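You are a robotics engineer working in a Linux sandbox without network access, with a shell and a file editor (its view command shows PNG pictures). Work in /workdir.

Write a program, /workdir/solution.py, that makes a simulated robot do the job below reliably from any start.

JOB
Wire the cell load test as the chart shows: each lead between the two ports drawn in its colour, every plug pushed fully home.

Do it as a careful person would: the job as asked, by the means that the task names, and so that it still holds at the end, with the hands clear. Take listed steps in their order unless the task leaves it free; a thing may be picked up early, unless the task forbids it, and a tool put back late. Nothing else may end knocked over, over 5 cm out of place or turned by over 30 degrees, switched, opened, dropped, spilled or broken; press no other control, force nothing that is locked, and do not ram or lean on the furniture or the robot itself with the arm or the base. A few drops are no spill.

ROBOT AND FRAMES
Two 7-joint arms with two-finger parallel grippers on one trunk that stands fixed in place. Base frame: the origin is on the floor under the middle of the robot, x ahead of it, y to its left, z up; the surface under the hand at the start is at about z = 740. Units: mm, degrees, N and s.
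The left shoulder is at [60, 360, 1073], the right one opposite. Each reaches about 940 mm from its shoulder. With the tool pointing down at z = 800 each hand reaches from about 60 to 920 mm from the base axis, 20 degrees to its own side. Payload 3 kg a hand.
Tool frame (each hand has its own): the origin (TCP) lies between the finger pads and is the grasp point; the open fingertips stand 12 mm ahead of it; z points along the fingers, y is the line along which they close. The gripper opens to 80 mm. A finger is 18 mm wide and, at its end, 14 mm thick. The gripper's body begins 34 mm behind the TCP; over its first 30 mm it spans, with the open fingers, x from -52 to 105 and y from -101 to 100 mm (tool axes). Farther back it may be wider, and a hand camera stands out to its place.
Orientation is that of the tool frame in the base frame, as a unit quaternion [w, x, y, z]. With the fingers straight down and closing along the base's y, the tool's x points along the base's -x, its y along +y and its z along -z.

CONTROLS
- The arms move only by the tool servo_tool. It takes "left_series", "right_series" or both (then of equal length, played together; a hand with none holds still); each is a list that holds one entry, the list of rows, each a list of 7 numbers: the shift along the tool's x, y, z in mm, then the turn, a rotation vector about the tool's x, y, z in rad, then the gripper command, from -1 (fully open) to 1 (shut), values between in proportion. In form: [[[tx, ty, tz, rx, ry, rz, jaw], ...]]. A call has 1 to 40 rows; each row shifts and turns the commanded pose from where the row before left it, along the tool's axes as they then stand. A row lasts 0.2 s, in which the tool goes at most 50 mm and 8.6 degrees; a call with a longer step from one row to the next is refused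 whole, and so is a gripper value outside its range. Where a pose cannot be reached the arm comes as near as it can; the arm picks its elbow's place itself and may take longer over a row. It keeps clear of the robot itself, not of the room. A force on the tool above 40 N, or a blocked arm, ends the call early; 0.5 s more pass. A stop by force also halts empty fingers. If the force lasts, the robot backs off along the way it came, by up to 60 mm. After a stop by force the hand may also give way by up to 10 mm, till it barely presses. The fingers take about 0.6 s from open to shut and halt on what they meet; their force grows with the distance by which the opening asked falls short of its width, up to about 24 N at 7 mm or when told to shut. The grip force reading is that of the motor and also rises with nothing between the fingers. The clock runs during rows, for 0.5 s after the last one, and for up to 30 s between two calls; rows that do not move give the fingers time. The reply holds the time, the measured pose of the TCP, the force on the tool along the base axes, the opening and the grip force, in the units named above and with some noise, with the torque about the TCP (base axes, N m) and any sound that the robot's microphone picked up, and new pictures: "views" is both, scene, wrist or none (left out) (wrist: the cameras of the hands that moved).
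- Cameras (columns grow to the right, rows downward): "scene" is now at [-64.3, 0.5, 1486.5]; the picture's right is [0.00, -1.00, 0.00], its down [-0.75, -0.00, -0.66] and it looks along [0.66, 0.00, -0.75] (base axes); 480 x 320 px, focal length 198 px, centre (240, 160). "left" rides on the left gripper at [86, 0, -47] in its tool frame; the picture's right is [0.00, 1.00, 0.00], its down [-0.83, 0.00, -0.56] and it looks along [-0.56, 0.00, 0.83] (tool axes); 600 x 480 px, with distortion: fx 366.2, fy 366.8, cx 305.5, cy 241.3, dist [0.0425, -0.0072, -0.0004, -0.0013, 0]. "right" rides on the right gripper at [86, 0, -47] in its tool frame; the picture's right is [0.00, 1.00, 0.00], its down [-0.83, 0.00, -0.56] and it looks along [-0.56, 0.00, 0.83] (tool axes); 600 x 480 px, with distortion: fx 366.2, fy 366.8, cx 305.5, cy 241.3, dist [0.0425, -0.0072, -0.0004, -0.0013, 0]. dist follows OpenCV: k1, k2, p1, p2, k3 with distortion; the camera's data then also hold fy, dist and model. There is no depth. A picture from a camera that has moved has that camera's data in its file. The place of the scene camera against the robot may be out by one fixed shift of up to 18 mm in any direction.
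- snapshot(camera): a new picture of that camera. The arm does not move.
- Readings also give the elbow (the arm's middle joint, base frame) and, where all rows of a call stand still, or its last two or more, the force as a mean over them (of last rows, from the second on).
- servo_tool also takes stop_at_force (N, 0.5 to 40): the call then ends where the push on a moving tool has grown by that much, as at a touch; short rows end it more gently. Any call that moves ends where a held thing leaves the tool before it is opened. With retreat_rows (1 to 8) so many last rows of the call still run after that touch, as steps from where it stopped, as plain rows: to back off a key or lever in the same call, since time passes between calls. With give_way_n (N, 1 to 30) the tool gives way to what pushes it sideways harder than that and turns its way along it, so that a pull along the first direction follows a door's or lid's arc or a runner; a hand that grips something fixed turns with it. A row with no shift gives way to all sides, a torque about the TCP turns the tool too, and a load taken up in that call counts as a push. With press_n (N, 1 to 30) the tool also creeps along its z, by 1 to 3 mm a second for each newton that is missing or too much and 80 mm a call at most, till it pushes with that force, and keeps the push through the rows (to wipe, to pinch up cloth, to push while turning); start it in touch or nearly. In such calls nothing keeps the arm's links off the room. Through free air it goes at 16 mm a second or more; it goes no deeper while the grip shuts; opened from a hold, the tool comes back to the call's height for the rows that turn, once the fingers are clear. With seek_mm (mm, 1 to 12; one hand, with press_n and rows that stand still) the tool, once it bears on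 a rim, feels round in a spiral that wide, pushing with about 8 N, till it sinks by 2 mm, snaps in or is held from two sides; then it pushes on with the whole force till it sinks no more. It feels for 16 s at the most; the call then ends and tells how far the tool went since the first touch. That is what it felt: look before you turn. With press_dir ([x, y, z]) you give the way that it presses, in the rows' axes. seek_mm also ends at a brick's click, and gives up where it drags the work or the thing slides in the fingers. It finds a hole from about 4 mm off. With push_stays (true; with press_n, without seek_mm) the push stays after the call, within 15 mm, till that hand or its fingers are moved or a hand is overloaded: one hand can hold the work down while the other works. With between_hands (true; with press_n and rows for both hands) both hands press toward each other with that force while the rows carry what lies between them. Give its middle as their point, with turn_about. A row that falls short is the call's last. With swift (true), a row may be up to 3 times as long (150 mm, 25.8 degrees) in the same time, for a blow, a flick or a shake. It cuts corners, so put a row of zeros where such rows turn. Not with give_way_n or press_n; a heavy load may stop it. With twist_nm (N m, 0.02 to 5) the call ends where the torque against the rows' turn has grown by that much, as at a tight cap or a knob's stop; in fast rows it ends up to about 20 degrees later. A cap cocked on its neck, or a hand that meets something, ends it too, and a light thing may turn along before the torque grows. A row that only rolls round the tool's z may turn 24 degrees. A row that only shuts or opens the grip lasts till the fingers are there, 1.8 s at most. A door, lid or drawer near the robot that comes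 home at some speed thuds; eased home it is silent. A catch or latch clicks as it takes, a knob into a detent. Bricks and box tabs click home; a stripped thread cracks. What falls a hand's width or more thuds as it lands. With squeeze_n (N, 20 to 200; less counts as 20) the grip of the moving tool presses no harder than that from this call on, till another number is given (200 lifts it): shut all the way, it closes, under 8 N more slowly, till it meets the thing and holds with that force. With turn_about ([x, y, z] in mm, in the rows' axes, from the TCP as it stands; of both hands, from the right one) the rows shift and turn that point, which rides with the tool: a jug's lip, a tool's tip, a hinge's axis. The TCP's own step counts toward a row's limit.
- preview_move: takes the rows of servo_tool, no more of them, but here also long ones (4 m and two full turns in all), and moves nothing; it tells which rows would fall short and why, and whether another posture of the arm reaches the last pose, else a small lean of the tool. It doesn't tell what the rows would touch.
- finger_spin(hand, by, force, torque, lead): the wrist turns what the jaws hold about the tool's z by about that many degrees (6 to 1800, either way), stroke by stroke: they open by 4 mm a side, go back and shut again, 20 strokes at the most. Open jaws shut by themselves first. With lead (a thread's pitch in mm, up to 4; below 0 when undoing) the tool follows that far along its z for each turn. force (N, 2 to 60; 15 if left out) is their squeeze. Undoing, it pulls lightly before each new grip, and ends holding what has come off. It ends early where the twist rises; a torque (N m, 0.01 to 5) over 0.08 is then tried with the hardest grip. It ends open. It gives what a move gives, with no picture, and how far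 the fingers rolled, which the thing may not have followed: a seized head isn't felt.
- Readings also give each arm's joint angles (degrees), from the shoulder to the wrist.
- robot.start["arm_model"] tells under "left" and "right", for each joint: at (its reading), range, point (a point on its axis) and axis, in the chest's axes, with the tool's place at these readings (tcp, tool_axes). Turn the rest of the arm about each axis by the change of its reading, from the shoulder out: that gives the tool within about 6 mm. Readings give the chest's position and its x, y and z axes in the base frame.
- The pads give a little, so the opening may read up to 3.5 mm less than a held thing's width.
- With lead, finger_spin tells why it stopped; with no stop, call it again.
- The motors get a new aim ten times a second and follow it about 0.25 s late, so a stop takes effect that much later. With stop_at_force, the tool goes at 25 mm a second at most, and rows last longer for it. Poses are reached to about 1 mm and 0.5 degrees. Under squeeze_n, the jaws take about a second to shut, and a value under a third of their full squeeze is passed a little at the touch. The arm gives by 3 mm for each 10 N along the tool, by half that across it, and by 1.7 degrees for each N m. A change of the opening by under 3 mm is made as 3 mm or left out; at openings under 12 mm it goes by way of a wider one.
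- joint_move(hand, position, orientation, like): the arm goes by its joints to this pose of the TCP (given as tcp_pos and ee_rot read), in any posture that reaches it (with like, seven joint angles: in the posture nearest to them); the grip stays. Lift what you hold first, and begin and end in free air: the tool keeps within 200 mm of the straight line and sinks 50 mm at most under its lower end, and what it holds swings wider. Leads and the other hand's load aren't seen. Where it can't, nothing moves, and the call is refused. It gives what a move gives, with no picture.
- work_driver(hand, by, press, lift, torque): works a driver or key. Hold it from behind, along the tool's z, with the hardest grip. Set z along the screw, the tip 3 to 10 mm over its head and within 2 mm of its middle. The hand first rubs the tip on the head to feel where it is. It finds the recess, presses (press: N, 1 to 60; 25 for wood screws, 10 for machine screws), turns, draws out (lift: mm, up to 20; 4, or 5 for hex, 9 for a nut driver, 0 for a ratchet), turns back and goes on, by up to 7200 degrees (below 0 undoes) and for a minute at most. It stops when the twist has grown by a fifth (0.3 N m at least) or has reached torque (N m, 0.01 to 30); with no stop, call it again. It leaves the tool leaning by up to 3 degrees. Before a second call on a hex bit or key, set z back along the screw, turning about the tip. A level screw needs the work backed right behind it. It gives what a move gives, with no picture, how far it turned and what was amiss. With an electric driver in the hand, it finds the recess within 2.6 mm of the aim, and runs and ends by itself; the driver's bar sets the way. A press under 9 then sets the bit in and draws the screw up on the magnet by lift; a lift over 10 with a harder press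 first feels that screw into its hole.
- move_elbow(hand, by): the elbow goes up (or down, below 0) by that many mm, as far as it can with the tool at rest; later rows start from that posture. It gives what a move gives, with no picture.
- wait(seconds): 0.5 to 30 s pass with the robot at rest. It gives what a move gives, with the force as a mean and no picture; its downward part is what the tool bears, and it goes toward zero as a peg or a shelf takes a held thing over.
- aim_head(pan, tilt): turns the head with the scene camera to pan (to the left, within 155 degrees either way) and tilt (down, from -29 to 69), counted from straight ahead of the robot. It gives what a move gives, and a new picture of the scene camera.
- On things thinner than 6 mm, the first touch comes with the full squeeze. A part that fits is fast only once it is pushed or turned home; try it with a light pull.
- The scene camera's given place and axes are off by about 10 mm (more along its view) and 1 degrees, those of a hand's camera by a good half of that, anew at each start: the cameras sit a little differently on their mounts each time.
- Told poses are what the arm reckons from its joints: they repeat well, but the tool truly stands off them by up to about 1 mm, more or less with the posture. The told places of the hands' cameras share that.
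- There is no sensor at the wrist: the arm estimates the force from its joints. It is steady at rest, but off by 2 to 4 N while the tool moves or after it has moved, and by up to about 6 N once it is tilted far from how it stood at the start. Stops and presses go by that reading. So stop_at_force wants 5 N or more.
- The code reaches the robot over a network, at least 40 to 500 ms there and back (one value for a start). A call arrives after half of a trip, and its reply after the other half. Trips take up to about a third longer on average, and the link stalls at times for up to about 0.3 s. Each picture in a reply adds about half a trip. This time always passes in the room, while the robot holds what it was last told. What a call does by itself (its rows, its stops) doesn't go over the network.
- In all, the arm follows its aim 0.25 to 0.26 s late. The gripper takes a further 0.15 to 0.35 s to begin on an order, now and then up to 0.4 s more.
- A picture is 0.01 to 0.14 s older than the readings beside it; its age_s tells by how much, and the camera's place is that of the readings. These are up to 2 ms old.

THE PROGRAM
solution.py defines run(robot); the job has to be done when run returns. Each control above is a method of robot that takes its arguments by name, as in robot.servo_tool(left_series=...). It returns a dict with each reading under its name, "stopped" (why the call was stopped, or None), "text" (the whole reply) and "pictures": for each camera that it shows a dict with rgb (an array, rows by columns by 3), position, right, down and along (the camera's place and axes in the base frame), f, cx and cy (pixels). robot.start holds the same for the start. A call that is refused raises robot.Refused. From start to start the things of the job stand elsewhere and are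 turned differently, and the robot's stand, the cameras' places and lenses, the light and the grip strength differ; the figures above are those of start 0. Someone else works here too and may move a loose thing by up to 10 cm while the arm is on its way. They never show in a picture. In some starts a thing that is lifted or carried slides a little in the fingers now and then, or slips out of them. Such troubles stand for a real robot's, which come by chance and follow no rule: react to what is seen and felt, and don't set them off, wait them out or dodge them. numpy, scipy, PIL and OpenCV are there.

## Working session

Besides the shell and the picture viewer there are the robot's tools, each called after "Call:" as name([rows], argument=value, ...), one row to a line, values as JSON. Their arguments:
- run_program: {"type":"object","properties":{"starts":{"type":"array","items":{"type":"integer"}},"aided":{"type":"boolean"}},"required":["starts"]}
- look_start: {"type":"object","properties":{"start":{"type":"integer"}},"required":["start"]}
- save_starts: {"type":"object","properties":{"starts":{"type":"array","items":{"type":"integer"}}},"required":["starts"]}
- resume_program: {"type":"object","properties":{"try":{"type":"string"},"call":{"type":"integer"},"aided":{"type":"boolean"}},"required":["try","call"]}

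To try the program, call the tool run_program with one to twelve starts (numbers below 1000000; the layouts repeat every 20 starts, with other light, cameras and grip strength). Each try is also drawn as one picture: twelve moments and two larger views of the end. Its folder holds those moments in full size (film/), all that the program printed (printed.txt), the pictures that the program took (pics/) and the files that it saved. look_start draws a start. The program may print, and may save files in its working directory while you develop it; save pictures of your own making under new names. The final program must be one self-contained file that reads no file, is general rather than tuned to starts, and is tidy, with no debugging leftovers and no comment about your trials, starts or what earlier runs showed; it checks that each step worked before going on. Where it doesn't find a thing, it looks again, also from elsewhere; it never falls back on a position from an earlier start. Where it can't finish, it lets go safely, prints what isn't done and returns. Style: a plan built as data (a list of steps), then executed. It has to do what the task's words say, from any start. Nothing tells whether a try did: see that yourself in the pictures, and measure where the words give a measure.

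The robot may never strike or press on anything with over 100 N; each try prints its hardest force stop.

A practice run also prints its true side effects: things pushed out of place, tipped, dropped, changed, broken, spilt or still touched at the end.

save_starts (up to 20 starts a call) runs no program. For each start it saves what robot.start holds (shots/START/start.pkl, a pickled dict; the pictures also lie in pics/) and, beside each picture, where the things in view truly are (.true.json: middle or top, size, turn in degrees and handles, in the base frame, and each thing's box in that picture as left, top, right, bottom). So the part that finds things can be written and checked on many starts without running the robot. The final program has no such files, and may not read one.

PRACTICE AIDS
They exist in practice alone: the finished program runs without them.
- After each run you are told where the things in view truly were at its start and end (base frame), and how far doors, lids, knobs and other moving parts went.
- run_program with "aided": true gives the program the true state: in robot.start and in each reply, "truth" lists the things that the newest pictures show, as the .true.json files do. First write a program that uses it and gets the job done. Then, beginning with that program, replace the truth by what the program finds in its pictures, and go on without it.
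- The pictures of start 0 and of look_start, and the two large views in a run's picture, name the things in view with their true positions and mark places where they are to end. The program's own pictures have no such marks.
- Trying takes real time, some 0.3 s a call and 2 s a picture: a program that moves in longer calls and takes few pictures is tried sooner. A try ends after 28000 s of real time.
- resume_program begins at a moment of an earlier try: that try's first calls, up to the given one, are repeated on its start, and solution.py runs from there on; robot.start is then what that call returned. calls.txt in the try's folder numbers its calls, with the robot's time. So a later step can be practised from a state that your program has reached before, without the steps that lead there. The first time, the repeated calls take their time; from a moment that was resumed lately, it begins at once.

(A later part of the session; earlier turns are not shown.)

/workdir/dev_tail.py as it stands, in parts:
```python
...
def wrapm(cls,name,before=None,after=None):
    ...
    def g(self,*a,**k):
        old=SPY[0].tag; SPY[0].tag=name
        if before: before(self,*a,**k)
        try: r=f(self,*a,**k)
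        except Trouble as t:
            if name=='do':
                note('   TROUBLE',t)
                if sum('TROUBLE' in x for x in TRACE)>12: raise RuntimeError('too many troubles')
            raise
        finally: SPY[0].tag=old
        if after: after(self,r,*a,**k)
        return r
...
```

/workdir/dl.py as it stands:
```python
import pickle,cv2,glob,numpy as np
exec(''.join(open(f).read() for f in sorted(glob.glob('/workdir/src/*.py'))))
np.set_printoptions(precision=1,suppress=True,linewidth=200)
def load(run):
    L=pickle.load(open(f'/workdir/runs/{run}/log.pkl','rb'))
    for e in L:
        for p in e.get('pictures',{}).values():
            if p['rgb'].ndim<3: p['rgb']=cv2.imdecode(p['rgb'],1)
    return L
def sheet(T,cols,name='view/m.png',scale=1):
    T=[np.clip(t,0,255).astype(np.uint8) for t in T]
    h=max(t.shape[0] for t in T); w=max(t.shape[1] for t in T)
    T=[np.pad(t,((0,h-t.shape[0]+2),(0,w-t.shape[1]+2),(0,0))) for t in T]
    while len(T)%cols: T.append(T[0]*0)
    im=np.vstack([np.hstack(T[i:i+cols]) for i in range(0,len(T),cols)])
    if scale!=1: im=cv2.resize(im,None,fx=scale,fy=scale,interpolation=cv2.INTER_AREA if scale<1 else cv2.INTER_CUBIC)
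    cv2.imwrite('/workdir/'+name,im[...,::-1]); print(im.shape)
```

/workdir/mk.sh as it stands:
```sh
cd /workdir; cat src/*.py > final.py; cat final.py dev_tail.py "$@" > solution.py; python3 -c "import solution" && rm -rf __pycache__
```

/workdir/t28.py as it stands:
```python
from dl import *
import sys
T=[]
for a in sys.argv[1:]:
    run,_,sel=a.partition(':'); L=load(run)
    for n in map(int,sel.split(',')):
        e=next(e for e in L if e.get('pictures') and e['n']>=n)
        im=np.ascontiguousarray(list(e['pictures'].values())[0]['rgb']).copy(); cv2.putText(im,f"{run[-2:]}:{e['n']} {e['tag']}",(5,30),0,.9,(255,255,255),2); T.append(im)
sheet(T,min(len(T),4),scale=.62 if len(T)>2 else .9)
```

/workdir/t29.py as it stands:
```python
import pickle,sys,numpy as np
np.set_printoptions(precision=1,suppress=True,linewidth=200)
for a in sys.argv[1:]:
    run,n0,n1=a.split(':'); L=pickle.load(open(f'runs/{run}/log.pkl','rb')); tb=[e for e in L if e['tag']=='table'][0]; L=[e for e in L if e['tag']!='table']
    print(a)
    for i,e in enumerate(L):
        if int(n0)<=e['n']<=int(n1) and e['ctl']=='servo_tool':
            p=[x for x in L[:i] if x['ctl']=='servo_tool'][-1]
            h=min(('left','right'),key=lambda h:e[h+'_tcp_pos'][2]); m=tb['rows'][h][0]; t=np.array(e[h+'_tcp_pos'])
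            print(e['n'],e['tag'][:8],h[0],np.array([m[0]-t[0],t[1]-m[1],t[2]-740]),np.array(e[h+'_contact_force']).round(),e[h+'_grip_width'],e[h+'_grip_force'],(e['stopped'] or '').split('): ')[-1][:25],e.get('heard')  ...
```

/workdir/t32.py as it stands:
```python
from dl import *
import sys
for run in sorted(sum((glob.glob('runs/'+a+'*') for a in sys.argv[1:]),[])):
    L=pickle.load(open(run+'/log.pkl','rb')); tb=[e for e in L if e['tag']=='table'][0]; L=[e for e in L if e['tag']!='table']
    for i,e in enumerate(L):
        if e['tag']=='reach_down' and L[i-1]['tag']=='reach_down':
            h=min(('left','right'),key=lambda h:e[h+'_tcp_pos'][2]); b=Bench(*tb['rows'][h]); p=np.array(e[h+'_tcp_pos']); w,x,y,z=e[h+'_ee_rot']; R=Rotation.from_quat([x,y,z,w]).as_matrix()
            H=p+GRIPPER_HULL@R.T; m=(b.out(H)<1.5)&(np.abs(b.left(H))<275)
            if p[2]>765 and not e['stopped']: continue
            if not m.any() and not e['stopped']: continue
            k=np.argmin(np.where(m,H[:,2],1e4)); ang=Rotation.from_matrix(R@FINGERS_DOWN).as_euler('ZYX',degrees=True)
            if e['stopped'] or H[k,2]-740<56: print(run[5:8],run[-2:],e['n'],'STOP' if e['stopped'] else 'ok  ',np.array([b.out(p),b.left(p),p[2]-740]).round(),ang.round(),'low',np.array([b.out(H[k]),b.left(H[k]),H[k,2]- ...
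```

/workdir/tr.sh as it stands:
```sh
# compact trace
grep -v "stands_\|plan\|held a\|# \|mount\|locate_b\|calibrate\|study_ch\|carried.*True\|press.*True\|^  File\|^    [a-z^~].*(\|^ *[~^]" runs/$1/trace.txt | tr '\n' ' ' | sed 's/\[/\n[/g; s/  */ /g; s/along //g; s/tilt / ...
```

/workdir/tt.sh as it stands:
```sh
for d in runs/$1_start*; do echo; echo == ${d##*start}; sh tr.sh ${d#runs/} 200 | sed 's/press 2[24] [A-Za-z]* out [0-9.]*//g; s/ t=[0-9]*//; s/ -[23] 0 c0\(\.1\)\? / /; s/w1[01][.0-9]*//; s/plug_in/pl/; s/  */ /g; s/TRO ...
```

View /workdir/view/m.png

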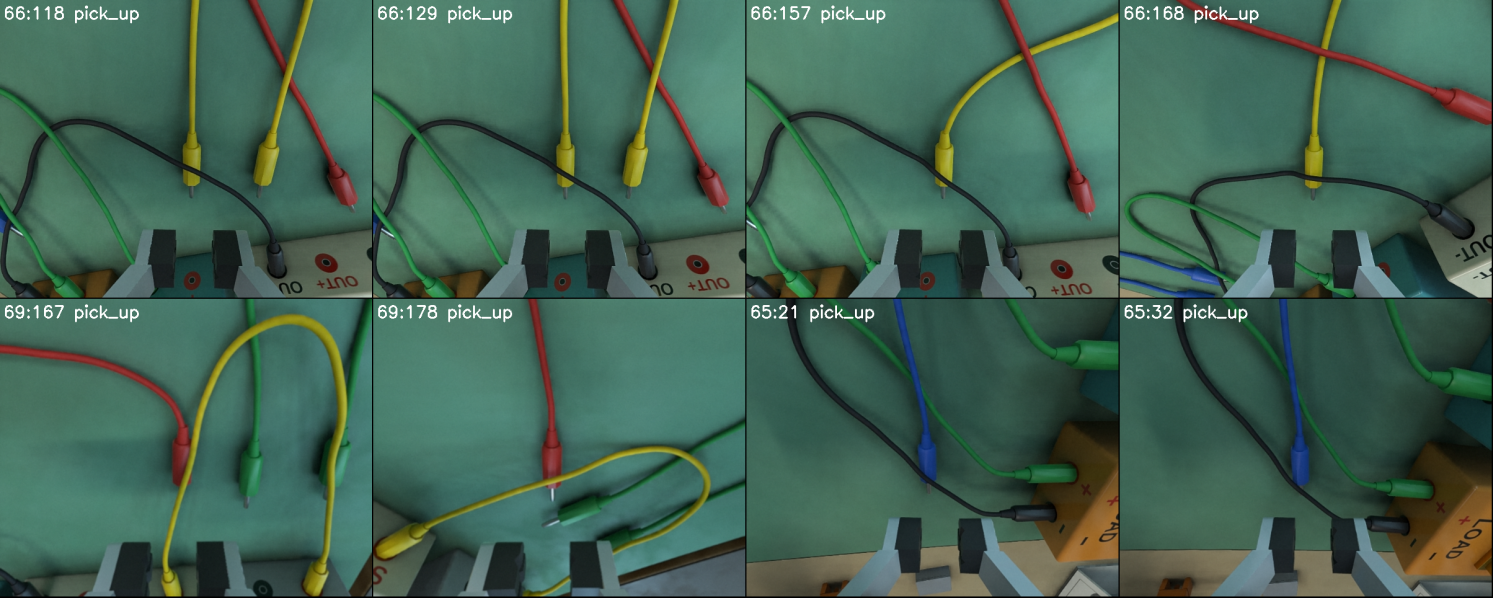

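```bash
cd /workdir && sed -i 's/>12: raise RuntimeError/>25: raise RuntimeError/' dev_tail.py && sh mk.sh && rm -rf src_v6 && cp -r src src_v6
```

```text
(no output)
```

Call:
run_program(starts=[70,71,72,73,74,75,76,77,78,79])

```text
start 70: the program ran to its end; ended at 758 s after 278 calls; force stops 0; side effects: none; picture: runs/028_start70/film.png
truly, at the start (base frame, mm): yellow test lead middle [468.0, -61.0, 743.0]; yellow test plug middle [588.0, -36.0, 746.0], turned -91.0 degrees; yellow test plug middle [588.0, -88.0, 746.0], turned -91.0 degrees; blue test lead middle [497.0, -232.0, 743.0]; blue test plug middle [618.0, -255.0, 746.0], turned -114.0 degrees; blue test plug middle [597.0, -303.0, 746.0], turned -110.0 degrees; red test lead middle [448.0, 96.0, 743.0]; red test plug middle [569.0, 70.0, 746.0], turned -114.0 degrees; red test plug middle [547.0, 23.0, 746.0], turned -114.0 degrees; green test lead middle [444.0, 253.0, 743.0]; green test plug middle [562.0, 216.0, 746.0], turned -120.0 degrees; green test plug middle [536.0, 171.0, 746.0], turned -120.0 degrees; black test lead middle [454.0, -208.0, 744.0]; black test plug middle [556.0, -139.0, 746.0], turned -69.0 degrees; black test plug middle [576.0, -187.0, 746.0], turned -67.0 degrees; orange director element middle [487.0, -406.0, 753.0], turned -87.0 degrees
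truly, at the end (base frame, mm): yellow test lead middle [566.0, 112.0, 751.0]; yellow test plug middle [668.0, 196.0, 766.0], turned -90.0 degrees; yellow test plug middle [668.0, 80.0, 766.0], turned -90.0 degrees; blue test lead middle [563.0, 93.0, 755.0]; blue test plug middle [668.0, 40.0, 766.0], turned -90.0 degrees; blue test plug middle [668.0, 156.0, 766.0], turned -89.0 degrees; red test lead middle [551.0, -60.0, 752.0]; red test plug middle [668.0, 0.0, 766.0], turned -90.0 degrees; red test plug middle [669.0, -116.0, 766.0], turned -90.0 degrees; green test lead middle [550.0, -193.0, 752.0]; green test plug middle [669.0, -156.0, 766.0], turned -90.0 degrees; green test plug middle [669.0, -232.0, 766.0], turned -90.0 degrees; black test lead middle [566.0, -156.0, 752.0]; black test plug middle [668.0, -40.0, 766.0], turned -90.0 degrees; black test plug middle [669.0, -272.0, 766.0], turned -90.0 degrees; orange director element middle [487.0, -406.0, 753.0], turned -87.0 degrees
All ten plugs are home as the chart shows.

start 71: the program ran to its end; ended at 1884 s after 549 calls; force stops 0; side effects: none; picture: runs/028_start71/film.png
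truly, at the start (base frame, mm): yellow test lead middle [532.0, -145.0, 743.0]; yellow test plug middle [651.0, -122.0, 746.0], turned -97.0 degrees; yellow test plug middle [654.0, -174.0, 746.0], turned -89.0 degrees; blue test lead middle [562.0, -401.0, 743.0]; blue test plug middle [684.0, -390.0, 746.0], turned -97.0 degrees; blue test plug middle [678.0, -441.0, 746.0], turned -97.0 degrees; red test lead middle [524.0, -39.0, 744.0]; red test plug middle [646.0, -32.0, 746.0], turned -98.0 degrees; red test plug middle [639.0, -83.0, 746.0], turned -99.0 degrees; green test lead middle [593.0, -37.0, 743.0]; green test plug middle [716.0, -31.0, 746.0], turned -100.0 degrees; green test plug middle [707.0, -82.0, 746.0], turned -100.0 degrees; black test lead middle [502.0, -167.0, 743.0]; black test plug middle [615.0, -219.0, 746.0], turned -130.0 degrees; black test plug middle [581.0, -259.0, 746.0], turned -121.0 degrees; orange director element middle [587.0, -506.0, 753.0], turned -87.0 degrees
truly, at the end (base frame, mm): yellow test lead middle [656.0, 16.0, 751.0]; yellow test plug middle [768.0, 96.0, 766.0], turned -90.0 degrees; yellow test plug middle [768.0, -20.0, 766.0], turned -90.0 degrees; blue test lead middle [662.0, -4.0, 754.0]; blue test plug middle [768.0, -60.0, 766.0], turned -90.0 degrees; blue test plug middle [768.0, 56.0, 766.0], turned -90.0 degrees; red test lead middle [653.0, -168.0, 752.0]; red test plug middle [768.0, -100.0, 766.0], turned -90.0 degrees; red test plug middle [768.0, -216.0, 766.0], turned -90.0 degrees; green test lead middle [650.0, -295.0, 752.0]; green test plug middle [768.0, -256.0, 766.0], turned -90.0 degrees; green test plug middle [768.0, -332.0, 766.0], turned -90.0 degrees; black test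 lead middle [719.0, -258.0, 757.0]; black test plug middle [768.0, -372.0, 766.0], turned 89.0 degrees; black test plug middle [768.0, -140.0, 766.0], turned 90.0 degrees; orange director element middle [587.0, -506.0, 753.0], turned -87.0 degrees
All ten plugs are home as the chart shows.

start 72: the program ran to its end; ended at 630 s after 233 calls; force stops 0; side effects: none; picture: runs/028_start72/film.png
truly, at the start (base frame, mm): yellow test lead middle [482.0, -126.0, 743.0]; yellow test plug middle [605.0, -112.0, 746.0], turned -96.0 degrees; yellow test plug middle [600.0, -164.0, 746.0], turned -96.0 degrees; blue test lead middle [469.0, -304.0, 743.0]; blue test plug middle [586.0, -341.0, 746.0], turned -120.0 degrees; blue test plug middle [560.0, -386.0, 746.0], turned -120.0 degrees; red test lead middle [547.0, -45.0, 743.0]; red test plug middle [669.0, -28.0, 746.0], turned -94.0 degrees; red test plug middle [665.0, -80.0, 746.0], turned -94.0 degrees; green test lead middle [444.0, -4.0, 743.0]; green test plug middle [561.0, -44.0, 746.0], turned -97.0 degrees; black test lead middle [495.0, -221.0, 743.0]; black test plug middle [618.0, -213.0, 746.0], turned -99.0 degrees; black test plug middle [611.0, -265.0, 746.0], turned -99.0 degrees; orange director element middle [537.0, -506.0, 753.0], turned -87.0 degrees; dipole lid middle [642.0, -505.0, 746.0], turned -82.0 degrees
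truly, at the end (base frame, mm): yellow test lead middle [602.0, 43.0, 750.0]; yellow test plug middle [718.0, 96.0, 766.0], turned -90.0 degrees; yellow test plug middle [718.0, -20.0, 766.0], turned -90.0 degrees; blue test lead middle [613.0, -6.0, 753.0]; blue test plug middle [718.0, -60.0, 766.0], turned -90.0 degrees; blue test plug middle [718.0, 56.0, 766.0], turned -90.0 degrees; red test lead middle [601.0, -159.0, 752.0]; red test plug middle [719.0, -100.0, 766.0], turned -90.0 degrees; red test plug middle [719.0, -216.0, 766.0], turned -90.0 degrees; green test lead middle [600.0, -295.0, 752.0]; green test plug middle [719.0, -256.0, 766.0], turned -90.0 degrees; green test plug middle [719.0, -332.0, 766.0], turned -90.0 degrees; black test lead middle [616.0, -256.0, 752.0]; black test plug middle [719.0, -140.0, 766.0], turned -90.0 degrees; black test plug middle [719.0, -372.0, 766.0], turned -90.0 degrees; orange director element middle [537.0, -506.0, 753.0], turned -87.0 degrees
All ten plugs are home as the chart shows.

start 73: the program ran to its end; ended at 722 s after 260 calls; force stops 0; side effects: none; picture: runs/028_start73/film.png
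truly, at the start (base frame, mm): yellow test lead middle [497.0, -71.0, 743.0]; yellow test plug middle [618.0, -46.0, 746.0], turned -91.0 degrees; yellow test plug middle [618.0, -98.0, 746.0], turned -91.0 degrees; blue test lead middle [408.0, -305.0, 743.0]; blue test plug middle [529.0, -286.0, 746.0], turned -69.0 degrees; red test lead middle [491.0, 16.0, 743.0]; red test plug middle [602.0, 68.0, 746.0], turned -77.0 degrees; red test plug middle [614.0, 18.0, 746.0], turned -77.0 degrees; green test lead middle [408.0, 142.0, 743.0]; green test plug middle [519.0, 195.0, 746.0], turned -77.0 degrees; green test plug middle [531.0, 144.0, 746.0], turned -77.0 degrees; black test lead middle [503.0, -161.0, 743.0]; black test plug middle [626.0, -173.0, 746.0], turned -108.0 degrees; black test plug middle [610.0, -223.0, 746.0], turned -108.0 degrees; dipole lid middle [592.0, -405.0, 746.0], turned -82.0 degrees; orange director element middle [487.0, -406.0, 753.0], turned -87.0 degrees
truly, at the end (base frame, mm): yellow test lead middle [551.0, 133.0, 752.0]; yellow test plug middle [668.0, 196.0, 766.0], turned -90.0 degrees; yellow test plug middle [668.0, 80.0, 766.0], turned -90.0 degrees; blue test lead middle [563.0, 95.0, 754.0]; blue test plug middle [668.0, 40.0, 766.0], turned -90.0 degrees; blue test plug middle [668.0, 156.0, 766.0], turned -90.0 degrees; red test lead middle [551.0, -59.0, 751.0]; red test plug middle [668.0, 0.0, 766.0], turned -90.0 degrees; red test plug middle [668.0, -116.0, 766.0], turned -90.0 degrees; green test lead middle [550.0, -194.0, 753.0]; green test plug middle [668.0, -156.0, 766.0], turned -90.0 degrees; green test plug middle [668.0, -232.0, 766.0], turned -90.0 degrees; black test lead middle [565.0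, -156.0, 753.0]; black test plug middle [668.0, -40.0, 766.0], turned -90.0 degrees; black test plug middle [668.0, -272.0, 766.0], turned -90.0 degrees; orange director element middle [487.0, -406.0, 753.0], turned -87.0 degrees
All ten plugs are home as the chart shows.

start 74: the program ran to its end; ended at 961 s after 308 calls; force stops 1, the hardest at 40 N; side effects: none; picture: runs/028_start74/film.png
truly, at the start (base frame, mm): yellow test lead middle [443.0, -113.0, 743.0]; yellow test plug middle [543.0, -42.0, 746.0], turned -67.0 degrees; yellow test plug middle [564.0, -89.0, 746.0], turned -67.0 degrees; blue test lead middle [430.0, -314.0, 743.0]; blue test plug middle [542.0, -262.0, 746.0], turned -77.0 degrees; blue test plug middle [553.0, -312.0, 746.0], turned -77.0 degrees; red test lead middle [441.0, 85.0, 743.0]; red test plug middle [560.0, 56.0, 746.0], turned -116.0 degrees; red test plug middle [538.0, 9.0, 746.0], turned -116.0 degrees; green test lead middle [426.0, 201.0, 743.0]; green test plug middle [545.0, 170.0, 746.0], turned -117.0 degrees; green test plug middle [521.0, 124.0, 746.0], turned -117.0 degrees; black test lead middle [494.0, -216.0, 743.0]; black test plug middle [617.0, -208.0, 746.0], turned -98.0 degrees; black test plug middle [610.0, -259.0, 746.0], turned -98.0 degrees; orange director element middle [487.0, -406.0, 753.0], turned -87.0 degrees
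truly, at the end (base frame, mm): yellow test lead middle [566.0, 120.0, 761.0]; yellow test plug middle [668.0, 80.0, 766.0], turned -91.0 degrees; yellow test plug middle [668.0, 196.0, 766.0], turned 90.0 degrees; blue test lead middle [562.0, 95.0, 756.0]; blue test plug middle [668.0, 40.0, 766.0], turned -90.0 degrees; blue test plug middle [668.0, 156.0, 766.0], turned -90.0 degrees; red test lead middle [551.0, -59.0, 752.0]; red test plug middle [668.0, 0.0, 766.0], turned -90.0 degrees; red test plug middle [669.0, -116.0, 766.0], turned -90.0 degrees; green test lead middle [550.0, -195.0, 752.0]; green test plug middle [669.0, -156.0, 766.0], turned -90.0 degrees; green test plug middle [669.0, -232.0, 766.0], turned -90.0 degrees; black test lead middle [566.0, -155.0, 752.0]; black test plug middle [669.0, -40.0, 766.0], turned -90.0 degrees; black test plug middle [669.0, -272.0, 766.0], turned -90.0 degrees; orange director element middle [487.0, -406.0, 753.0], turned -87.0 degrees
All ten plugs are home as the chart shows.

start 75: the program ran to its end; ended at 732 s after 258 calls; force stops 0; side effects: none; picture: runs/028_start75/film.png
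truly, at the start (base frame, mm): yellow test lead middle [538.0, 1.0, 743.0]; yellow test plug middle [659.0, 25.0, 746.0], turned -91.0 degrees; yellow test plug middle [658.0, -27.0, 746.0], turned -91.0 degrees; blue test lead middle [511.0, -242.0, 743.0]; blue test plug middle [628.0, -206.0, 746.0], turned -85.0 degrees; blue test plug middle [633.0, -258.0, 746.0], turned -85.0 degrees; red test lead middle [453.0, 38.0, 744.0]; red test plug middle [584.0, 53.0, 746.0], turned -95.0 degrees; red test plug middle [561.0, 0.0, 746.0], turned -89.0 degrees; green test lead middle [502.0, 265.0, 743.0]; green test plug middle [625.0, 279.0, 746.0], turned -96.0 degrees; green test plug middle [619.0, 227.0, 746.0], turned -96.0 degrees; black test lead middle [533.0, -114.0, 743.0]; black test plug middle [655.0, -93.0, 746.0], turned -92.0 degrees; black test plug middle [653.0, -145.0, 746.0], turned -92.0 degrees; orange director element middle [537.0, -356.0, 753.0], turned -87.0 degrees
truly, at the end (base frame, mm): yellow test lead middle [602.0, 199.0, 752.0]; yellow test plug middle [718.0, 130.0, 766.0], turned -90.0 degrees; blue test lead middle [602.0, 146.0, 752.0]; blue test plug middle [718.0, 90.0, 766.0], turned -90.0 degrees; red test lead middle [601.0, -8.0, 753.0]; red test plug middle [718.0, 50.0, 766.0], turned -90.0 degrees; red test plug middle [718.0, -66.0, 766.0], turned -90.0 degrees; green test lead middle [600.0, -139.0, 752.0]; green test plug middle [719.0, -106.0, 766.0], turned -90.0 degrees; green test plug middle [719.0, -182.0, 766.0], turned -90.0 degrees; black test lead middle [616.0, -104.0, 751.0]; black test plug middle [718.0, 10.0, 766.0], turned -90.0 degrees; black test plug middle [718.0, -222.0, 766.0], turned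 -90.0 degrees; green director element middle [537.0, -417.0, 753.0], turned -94.0 degrees; black dipole element middle [537.0, -478.0, 757.0], turned -88.0 degrees; orange director element middle [537.0, -356.0, 753.0], turned -87.0 degrees
All ten plugs are home as the chart shows.

start 76: the program ran to its end; ended at 763 s after 272 calls; force stops 0; side effects: none; picture: runs/028_start76/film.png
truly, at the start (base frame, mm): yellow test lead middle [463.0, -21.0, 743.0]; yellow test plug middle [573.0, 35.0, 746.0], turned -76.0 degrees; yellow test plug middle [586.0, -16.0, 746.0], turned -77.0 degrees; blue test lead middle [376.0, -253.0, 743.0]; blue test plug middle [470.0, -174.0, 746.0], turned -62.0 degrees; blue test plug middle [494.0, -220.0, 746.0], turned -62.0 degrees; red test lead middle [423.0, 126.0, 743.0]; red test plug middle [545.0, 144.0, 746.0], turned -94.0 degrees; red test plug middle [541.0, 93.0, 746.0], turned -94.0 degrees; green test lead middle [497.0, 217.0, 743.0]; green test plug middle [613.0, 260.0, 746.0], turned -82.0 degrees; green test plug middle [620.0, 208.0, 746.0], turned -82.0 degrees; black test lead middle [420.0, -74.0, 743.0]; black test plug middle [542.0, -63.0, 746.0], turned -97.0 degrees; black test plug middle [537.0, -115.0, 746.0], turned -98.0 degrees; orange director element middle [487.0, -356.0, 753.0], turned -87.0 degrees
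truly, at the end (base frame, mm): yellow test lead middle [551.0, 183.0, 752.0]; yellow test plug middle [668.0, 130.0, 766.0], turned -90.0 degrees; blue test lead middle [561.0, 143.0, 752.0]; blue test plug middle [668.0, 90.0, 766.0], turned -90.0 degrees; red test lead middle [556.0, -25.0, 752.0]; red test plug middle [668.0, 50.0, 766.0], turned -90.0 degrees; red test plug middle [668.0, -66.0, 766.0], turned -90.0 degrees; green test lead middle [550.0, -147.0, 752.0]; green test plug middle [668.0, -106.0, 766.0], turned -90.0 degrees; green test plug middle [668.0, -182.0, 766.0], turned -90.0 degrees; black test lead middle [565.0, -106.0, 752.0]; black test plug middle [668.0, 10.0, 766.0], turned -90.0 degrees; black test plug middle [668.0, -222.0, 766.0], turned -90.0 degrees; green director element middle [487.0, -417.0, 753.0], turned -94.0 degrees; black dipole element middle [487.0, -479.0, 757.0], turned -88.0 degrees; orange director element middle [487.0, -356.0, 753.0], turned -87.0 degrees
All ten plugs are home as the chart shows.

start 77: the program ran to its end; ended at 716 s after 269 calls; force stops 0; side effects: none; picture: runs/028_start77/film.png
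truly, at the start (base frame, mm): yellow test lead middle [566.0, -125.0, 743.0]; yellow test plug middle [673.0, -64.0, 746.0], turned -73.0 degrees; yellow test plug middle [688.0, -114.0, 746.0], turned -73.0 degrees; blue test lead middle [601.0, -400.0, 743.0]; blue test plug middle [691.0, -320.0, 746.0], turned -55.0 degrees; blue test plug middle [720.0, -363.0, 746.0], turned -55.0 degrees; red test lead middle [584.0, -6.0, 743.0]; red test plug middle [698.0, 38.0, 746.0], turned -81.0 degrees; red test plug middle [707.0, -13.0, 746.0], turned -81.0 degrees; green test lead middle [472.0, 8.0, 743.0]; green test plug middle [585.0, 55.0, 746.0], turned -79.0 degrees; green test plug middle [596.0, 4.0, 746.0], turned -79.0 degrees; black test lead middle [570.0, -237.0, 743.0]; black test plug middle [691.0, -214.0, 746.0], turned -91.0 degrees; black test plug middle [689.0, -266.0, 746.0], turned -91.0 degrees; orange director element middle [587.0, -457.0, 753.0], turned -87.0 degrees
truly, at the end (base frame, mm): yellow test lead middle [651.0, 88.0, 752.0]; yellow test plug middle [768.0, 146.0, 766.0], turned -90.0 degrees; yellow test plug middle [768.0, 30.0, 766.0], turned -90.0 degrees; blue test lead middle [666.0, 42.0, 754.0]; blue test plug middle [768.0, -10.0, 766.0], turned -90.0 degrees; blue test plug middle [768.0, 106.0, 766.0], turned -90.0 degrees; red test lead middle [651.0, -109.0, 753.0]; red test plug middle [768.0, -50.0, 766.0], turned -90.0 degrees; red test plug middle [768.0, -166.0, 766.0], turned -90.0 degrees; green test lead middle [650.0, -246.0, 752.0]; green test plug middle [768.0, -206.0, 766.0], turned -90.0 degrees; green test plug middle [768.0, -282.0, 766.0], turned -90.0 degrees; black test lead middle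 [667.0, -206.0, 750.0]; black test plug middle [768.0, -90.0, 766.0], turned -90.0 degrees; black test plug middle [768.0, -322.0, 766.0], turned -90.0 degrees; orange director element middle [587.0, -457.0, 753.0], turned -87.0 degrees
All ten plugs are home as the chart shows.

start 78: the program ran to its end; ended at 974 s after 325 calls; force stops 0; side effects: none; picture: runs/028_start78/film.png
truly, at the start (base frame, mm): yellow test lead middle [426.0, -63.0, 744.0]; yellow test plug middle [544.0, -74.0, 746.0], turned -108.0 degrees; yellow test plug middle [538.0, -121.0, 746.0], turned -107.0 degrees; blue test lead middle [431.0, -337.0, 743.0]; blue test plug middle [541.0, -283.0, 746.0], turned -76.0 degrees; blue test plug middle [554.0, -333.0, 746.0], turned -76.0 degrees; red test lead middle [473.0, -6.0, 744.0]; red test plug middle [589.0, 36.0, 746.0], turned -81.0 degrees; red test plug middle [596.0, -16.0, 746.0], turned -85.0 degrees; green test lead middle [418.0, 152.0, 743.0]; black test lead middle [430.0, -228.0, 743.0]; black test plug middle [535.0, -164.0, 746.0], turned -71.0 degrees; black test plug middle [552.0, -213.0, 746.0], turned -71.0 degrees; orange director element middle [487.0, -456.0, 753.0], turned -87.0 degrees; dipole lid middle [592.0, -455.0, 746.0], turned -82.0 degrees; green director element middle [487.0, -517.0, 753.0], turned -94.0 degrees
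truly, at the end (base frame, mm): yellow test lead middle [557.0, 82.0, 761.0]; yellow test plug middle [668.0, 30.0, 766.0], turned -122.0 degrees; yellow test plug middle [668.0, 146.0, 766.0], turned -90.0 degrees; blue test lead middle [563.0, 61.0, 769.0]; blue test plug middle [668.0, 106.0, 766.0], turned -91.0 degrees; blue test plug middle [668.0, -10.0, 766.0], turned 90.0 degrees; red test lead middle [552.0, -110.0, 756.0]; red test plug middle [668.0, -166.0, 766.0], turned 90.0 degrees; red test plug middle [668.0, -50.0, 766.0], turned 90.0 degrees; green test lead middle [550.0, -244.0, 752.0]; green test plug middle [668.0, -206.0, 766.0], turned -90.0 degrees; green test plug middle [668.0, -282.0, 766.0], turned -90.0 degrees; black test lead middle [566.0, -206.0, 752.0]; black test plug middle [668.0, -90.0, 766.0], turned -90.0 degrees; black test plug middle [668.0, -322.0, 766.0], turned -90.0 degrees; orange director element middle [487.0, -456.0, 753.0], turned -87.0 degrees
All ten plugs are home as the chart shows.

start 79: the program ran to its end; ended at 863 s after 276 calls; force stops 0; side effects: none; picture: runs/028_start79/film.png
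truly, at the start (base frame, mm): yellow test lead middle [520.0, -13.0, 743.0]; yellow test plug middle [636.0, -20.0, 746.0], turned -108.0 degrees; yellow test plug middle [635.0, -72.0, 746.0], turned -107.0 degrees; blue test lead middle [559.0, -330.0, 743.0]; blue test plug middle [648.0, -244.0, 746.0], turned -58.0 degrees; blue test plug middle [675.0, -288.0, 746.0], turned -58.0 degrees; red test lead middle [556.0, 46.0, 744.0]; red test plug middle [682.0, 73.0, 746.0], turned -88.0 degrees; red test plug middle [671.0, 21.0, 746.0], turned -91.0 degrees; green test lead middle [585.0, 154.0, 743.0]; green test plug middle [687.0, 224.0, 746.0], turned -68.0 degrees; green test plug middle [707.0, 175.0, 746.0], turned -68.0 degrees; black test lead middle [577.0, -90.0, 743.0]; black test plug middle [699.0, -118.0, 746.0], turned -121.0 degrees; black test plug middle [672.0, -163.0, 746.0], turned -121.0 degrees; orange director element middle [587.0, -406.0, 753.0], turned -87.0 degrees
truly, at the end (base frame, mm): yellow test lead middle [658.0, 111.0, 752.0]; yellow test plug middle [768.0, 196.0, 766.0], turned -90.0 degrees; yellow test plug middle [768.0, 80.0, 766.0], turned -90.0 degrees; blue test lead middle [663.0, 100.0, 751.0]; blue test plug middle [768.0, 40.0, 766.0], turned -90.0 degrees; blue test plug middle [768.0, 156.0, 766.0], turned -90.0 degrees; red test lead middle [687.0, -12.0, 757.0]; red test plug middle [769.0, -116.0, 766.0], turned 90.0 degrees; red test plug middle [768.0, 0.0, 766.0], turned -89.0 degrees; green test lead middle [650.0, -193.0, 751.0]; green test plug middle [769.0, -156.0, 766.0], turned -90.0 degrees; green test plug middle [769.0, -232.0, 766.0], turned -90.0 degrees; black test lead middle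 [666.0, -158.0, 751.0]; black test plug middle [768.0, -40.0, 766.0], turned -90.0 degrees; black test plug middle [769.0, -272.0, 766.0], turned -90.0 degrees; orange director element middle [587.0, -406.0, 753.0], turned -87.0 degrees
All ten plugs are home as the chart shows.
```

```bash
cd /workdir && sh tt.sh 028 | grep -A1 "== 7[1489]" | cut -c1-2600; grep "passed its" runs/028*/trace.txt; for s in 70 71 72 73 74 75 76 77 78 79; do grep stands_out runs/028_start$s/trace.txt | awk '{printf "%s ",$3}'; echo; done; python3 vt.py 028_start71 0 20
```

```text
== 71
 [47] pl yellow(133,17,-8) 0 l  [64] pl yellow(127,-42,-39) 2 r 2 0 c0.4  [81] pl black(140,20,-113) 5 r  [103] tow black(16,-2,0)  [118] draw red(136,107,-10)  [131] pl red(204,75,-10) 6 r -3 0 c0.5  [150] pl red(208,117,51) 4 r  [167] draw green(69,110,-12)  [180] shift black(257,-131,-141) 5 l -3 6 c0  [194] shift black(232,-83,-154) 5 l  [208] shift black(232,-109,-136) 5 l  [222] shift black(221,-76,-146) 5 l  [236] shift black(235,-55,-161) 5 l  [250] shift black(215,-90,-146) 5 l  [264] shift black(234,-55,-163) 5 l  [278] shift black(217,-91,-147) 5 l  [292] shift black(235,-53,-164) 5 l  [306] shift black(217,-91,-146) 5 l  [320] shift black(236,-56,-162) 5 l  [334] shift black(218,-90,-146) 5 l  [348] shift black(235,-55,-163) 5 l  [362] shift black(217,-92,-147) 5 l  [376] shift black(236,-55,-163) 5 l  [390] shift black(216,-91,-147) 5 l  [404] shift black(236,-56,-163) 5 l  [418] shift black(218,-91,-147) 5 l  [432] pl black(235,-54,-165) 5 r FIRST  [449] pl black(223,-11,114) 9 r  [466] pl green(196,94,-11) 8 r  [483] pl green(198,136,72) 7 r -3 0 c0.3  [502] pl blue(100,-248,-7) 3 r  [519] pl blue(102,-233,-76) 1 r -3 12 c0 real 1027  
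--
== 74
 [47] pl black(68,-170,-8) 5 r  [64] pl black(68,-218,-52) 9 !! in way  [75] pl black(68,-218,-51) 9 r -3 12 c0.7  [92] pl green(161,166,-27) 8 r  [109] pl green(141,127,72) 7 r  [126] pl yellow(140,-8,24) 0 l  [143] tow yellow(16,234,0)  [158] pl yellow(256,-161,-148) 2 l  [175] pl yellow(231,190,99) 0 l  [192] draw red(151,168,-6)  [205] pl red(144,52,-23) 6 l  [222] draw red(168,183,86)  [235] pl red(173,109,85) 4 l back18  [253] pl blue(143,-226,13) 3 r  [270] pl blue(120,-235,-77) 1 r -3 6 c0 real 567  
--
== 78
 [47] pl black(148,-79,18) 5 r  [64] pl black(114,-136,-41) 9 r  [81] pl green(163,175,-22) 8 r  [98] pl green(134,134,81) 7 r 2 0 c0  [117] pl yellow(146,-30,-17) 0 l  [134] pl yellow(138,28,-71) 2 r  [151] draw red(81,138,7)  [164] pl red(97,109,-41) 6 !! in way  [175] pl red(93,114,-40) 6 !! in way  [186] draw red(96,113,-44)  [199] pl red(210,87,-27) 6 r  [220] draw red(92,113,-18)  [233] pl red(198,135,60) 4 l back5  [251] pl blue(145,-198,10) 3 r -3 0 c0.3 back19 press 30 False out 23.8 !! the blue plug did not snap into CELL S-  [278] pl blue(135,-229,-60) 3 r -3 0 c0.3  [295] pl blue(247,39,167) 1 r -3 0 c0.2 real 618  
== 79
 [47] pl black(84,-77,-31) 5 r  [64] pl black(109,-121,-33) 9 r  [81] shift green(77,209,22) 8 l  [95] pl green(116,140,-4) 8 r  [112] pl green(116,128,72) 7 r 2 0 c0  [129] pl yellow(142,4,-21) 0 l  [146] pl yellow(141,-13,-78) 2 l  [167] draw red(99,123,6)  [180] pl red(228,119,-82) 6 r  [197] pl red(272,95,-163) 4 l -3 6 c0  [214] pl blue(134,-211,32) 3 r -3 12 c0 back13  [232] shift blue(96,-227,-69) 1 r -3 12 c0.2  [246] pl blue(137,4,-13) 1 l real 554  
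runs/028_start74/trace.txt:     # 69 reach_down the force on the tool passed its limit a | None
-0.0 -0.0 0.2 -0.4 -0.0 -0.2 -0.2 0.2 -0.2 -0.2 
0.2 0.2 -0.2 -0.2 -0.0 -0.2 -0.2 0.2 -0.0 -0.2 
-0.0 -0.2 0.2 -0.2 -0.2 -0.4 -0.2 -0.0 -0.2 0.2 
0.2 -0.0 0.2 -0.0 0.2 -0.2 -0.2 -0.0 0.2 -0.4 
-0.0 -0.0 0.2 -0.0 -0.2 -0.0 0.4 -0.0 0.2 0.2 
-0.0 -0.2 0.2 -0.2 -0.2 0.2 0.0 -0.0 0.4 0.2 
-0.0 -0.2 -0.0 -0.2 0.2 -0.4 0.2 -0.0 -0.0 -0.0 
-0.0 -0.0 -0.2 -0.4 0.0 -0.4 0.0 -0.0 0.0 0.2 
-0.2 0.2 -0.2 -0.2 0.2 -0.0 0.6 0.2 0.2 -0.0 
0.2 -0.4 0.2 -0.2 -0.0 -0.0 0.2 0.2 0.2 0.2 
33
(1847, 1516, 3)
```

View /workdir/view/m.png

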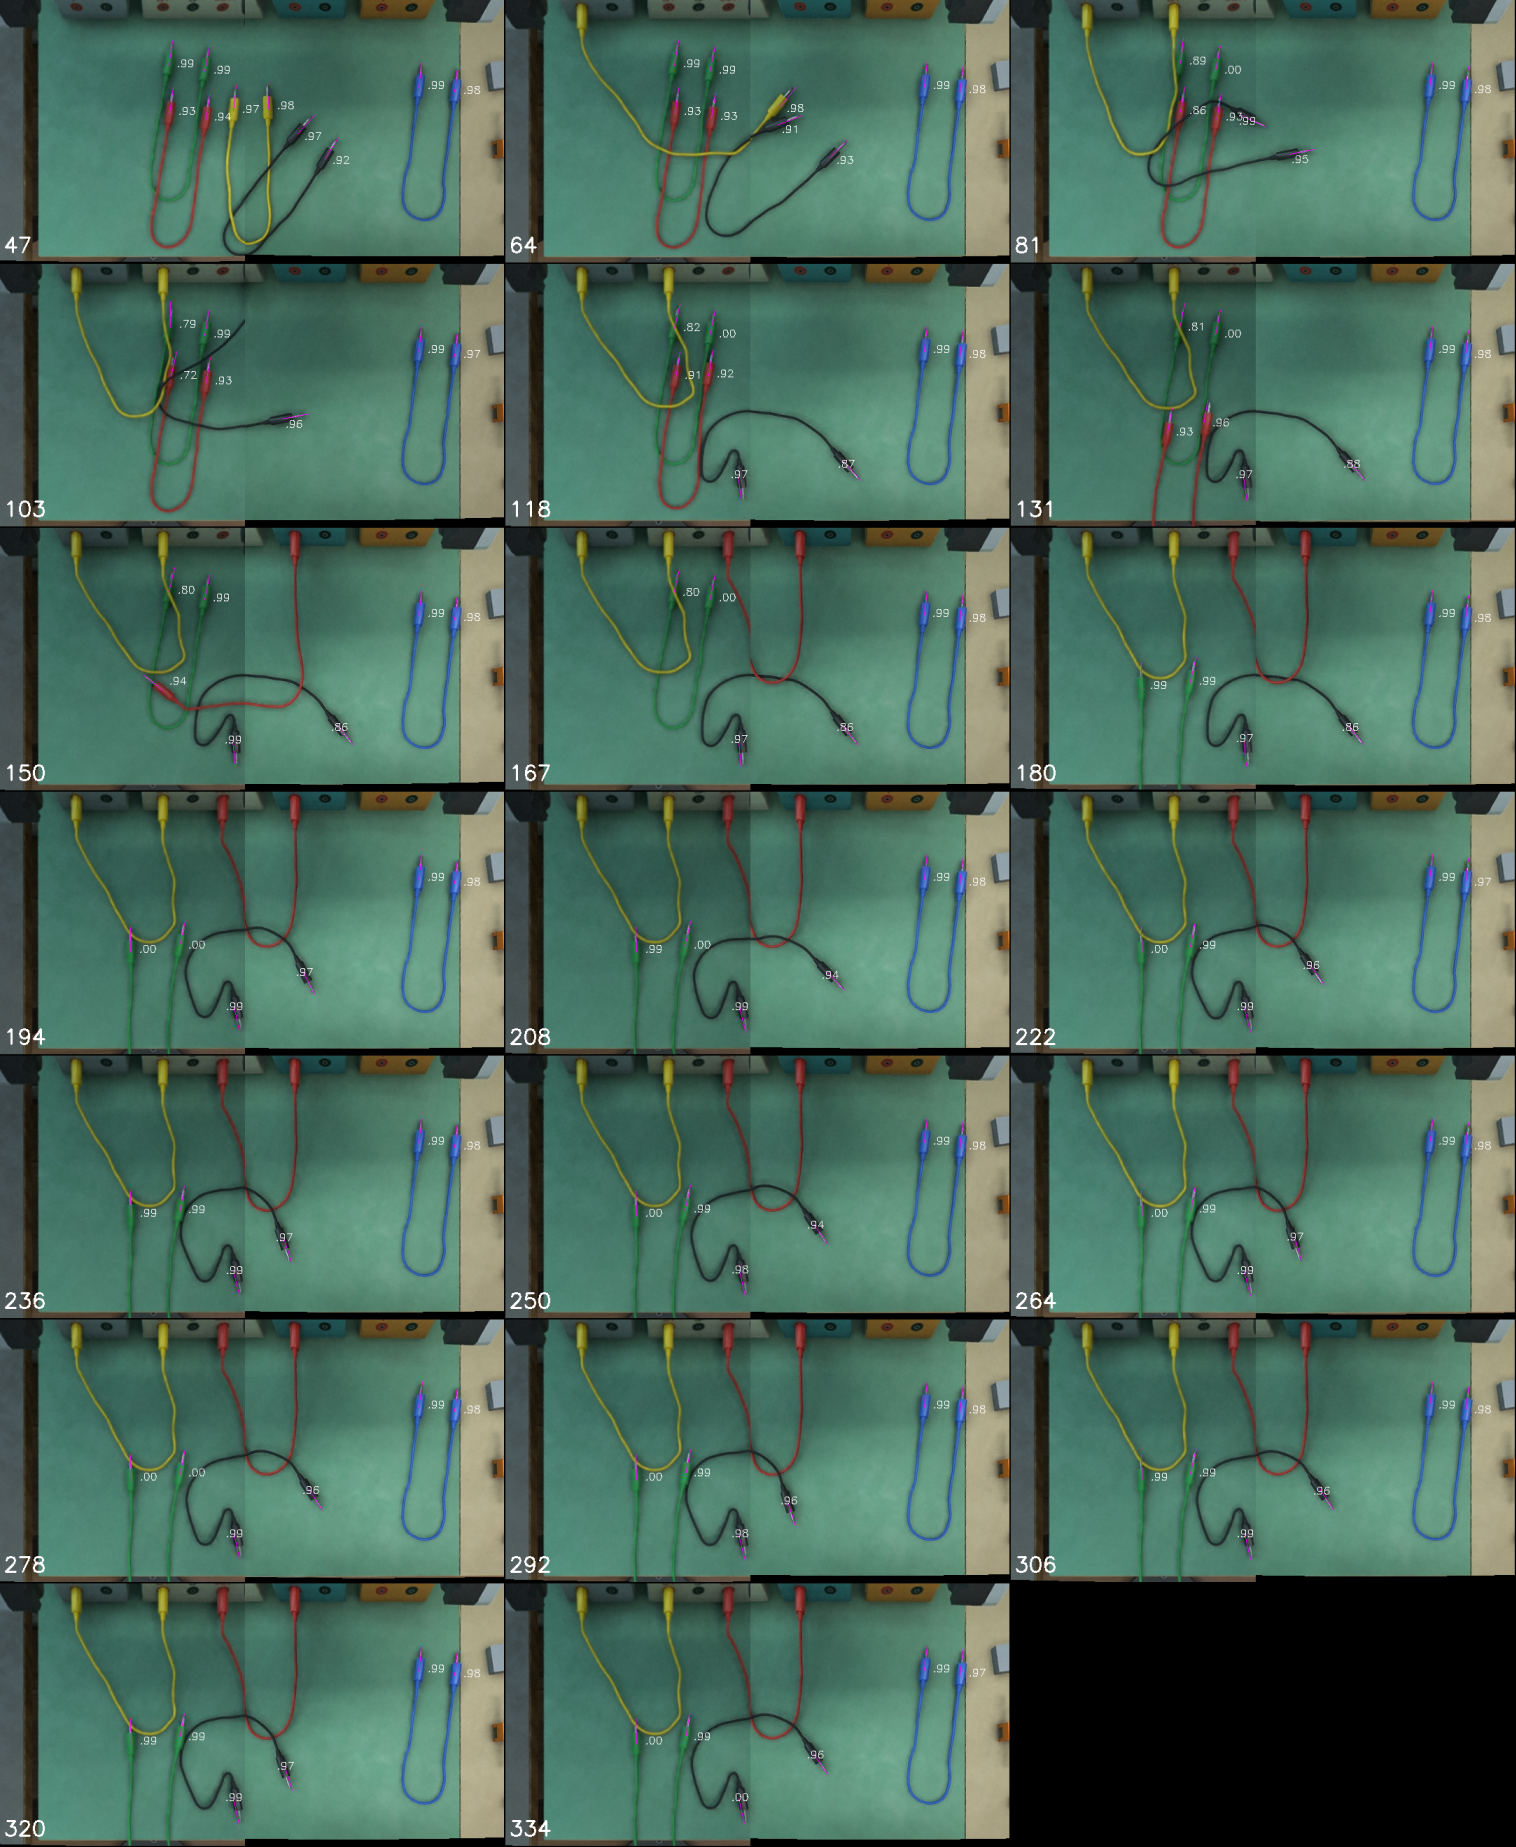

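```bash
cd /workdir && python3 t29.py 028_start74:65:82; python3 t32.py 028 025 | cut -c1-170;  python3 t28.py 028_start74:66,77
```

```text
028_start74:65:82
65 pick_up r [ 162.7 -134.7  275.4] [ 1. -1. -0.] 80.0 0.2  
66 pick_up r [  70.1 -216.8   80.8] [-1.  0. -1.] 17.1 0.1  
68 reach_do r [  67.  -215.5   45.9] [ 1. -0. -0.] 17.1 0.0  
69 reach_do r [  68.5 -215.1   15.8] [-2. -0.  2.] 17.1 0.1 the force on the tool pas 
70 let_go r [  68.5 -215.2   15.8] [ 0.  0. -1.] 21.2 0.1  
71 let_go r [  68.7 -214.9  170.4] [ 0. -0. -1.] 21.2 0.0  
72 survey r [ 162.7 -134.2  276.1] [ 0. -2. -1.] 80.0 0.0  
73 survey l [163.1 135.  275.4] [ 1. -1.  0.] 80.0 0.1  
76 pick_up r [ 162.6 -134.4  275.7] [-1. -1. -0.] 80.0 0.1  
77 pick_up r [  68.7 -215.3   80.2] [ 0. -1. -2.] 17.4 0.2  
79 reach_do r [  68.7 -215.3   45.7] [ 1.  1. -1.] 17.4 0.0  
80 reach_do r [  67.8 -216.2   15.8] [-0. -2.  0.] 17.4 0.1  
81 pick_up r [  67.8 -216.1   15.8] [ 0. -1. -1.] 11.0 29.9  
82 carry r [  46.6 -232.5   47.2] [ 1. -1.  0.] 11.0 30.3  
025 60 69 ok   [ 83. 119.  16.] [ 50. -12.   0.] low [-4. 65. 53.] tq 
025 61 52 ok   [  54. -204.   15.] [ 3.  0. -0.] low [   1. -221.   55.] tq 
025 61 103 ok   [ 52. 132.  16.] [ 34. -12.   0.] low [-16.  56.  54.] tq 
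025 61 121 ok   [ 87. 155.  16.] [ 60. -12.   0.] low [ -8. 117.  53.] tq 
025 64 137 ok   [  56. -185.   16.] [-36. -12.  -0.] low [ -14. -111.   54.] tq 
025 65 138 ok   [100. 122.  16.] [ 77. -12.   0.] low [ -2. 113.  53.] tq 
025 65 255 ok   [  92. -268.   15.] [-63. -12.  -0.] low [  -5. -235.   53.] tq 
025 65 475 STOP [114.  43.  16.] [-50.   0.   0.] low  tq [-0.07, 0.16, -0.16]
025 66 103 ok   [ 97. 127.  16.] [ 76. -12.   0.] low [ -4. 117.  53.] tq 
025 66 159 STOP [118. -37.  24.] [-12.  -0.   0.] low  tq [0.0, 0.11, -0.19]
025 66 278 ok   [  95. -229.   17.] [-71. -12.   0.] low [  -1. -212.   55.] tq 
025 67 172 ok   [ 84. 108.  16.] [ 48. -12.   0.] low [-1. 52. 54.] tq 
025 69 169 STOP [131. 140.  24.] [-12.  -0.  -0.] low  tq [0.23, 0.0, 0.17]
025 69 180 STOP [126. 131.  22.] [54. -0.  0.] low  tq [0.06, 0.08, -0.06]
028 71 524 ok   [ 102. -235.   16.] [-75. -12.  -0.] low [   0. -223.   53.] tq 
028 72 173 ok   [ 68. 100.  16.] [ 38. -12.  -0.] low [-1. 32. 54.] tq 
028 73 103 ok   [ 78. 103.  16.] [ 45. -12.   0.] low [-4. 42. 53.] tq 
028 73 138 ok   [  71. -181.   16.] [-42. -12.   0.] low [  -1. -124.   55.] tq 
028 74 69 STOP [  68. -215.   16.] [-51. -12.   0.] low [   0. -179.   54.] tq [0.18, -0.17, -0.13]
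028 74 80 ok   [  67. -216.   16.] [-51. -12.   0.] low [  -0. -180.   54.] tq 
028 77 230 ok   [  81. -231.   17.] [-61. -12.  -0.] low [ -14. -194.   55.] tq 
028 78 180 STOP [ 92. 115.  18.] [-39.  -0.   0.] low  tq [-0.06, 0.02, -0.07]
028 79 237 ok   [  97. -228.   17.] [-68. -12.   0.] low [  -2. -203.   55.] tq 
(434, 1084, 3)
```

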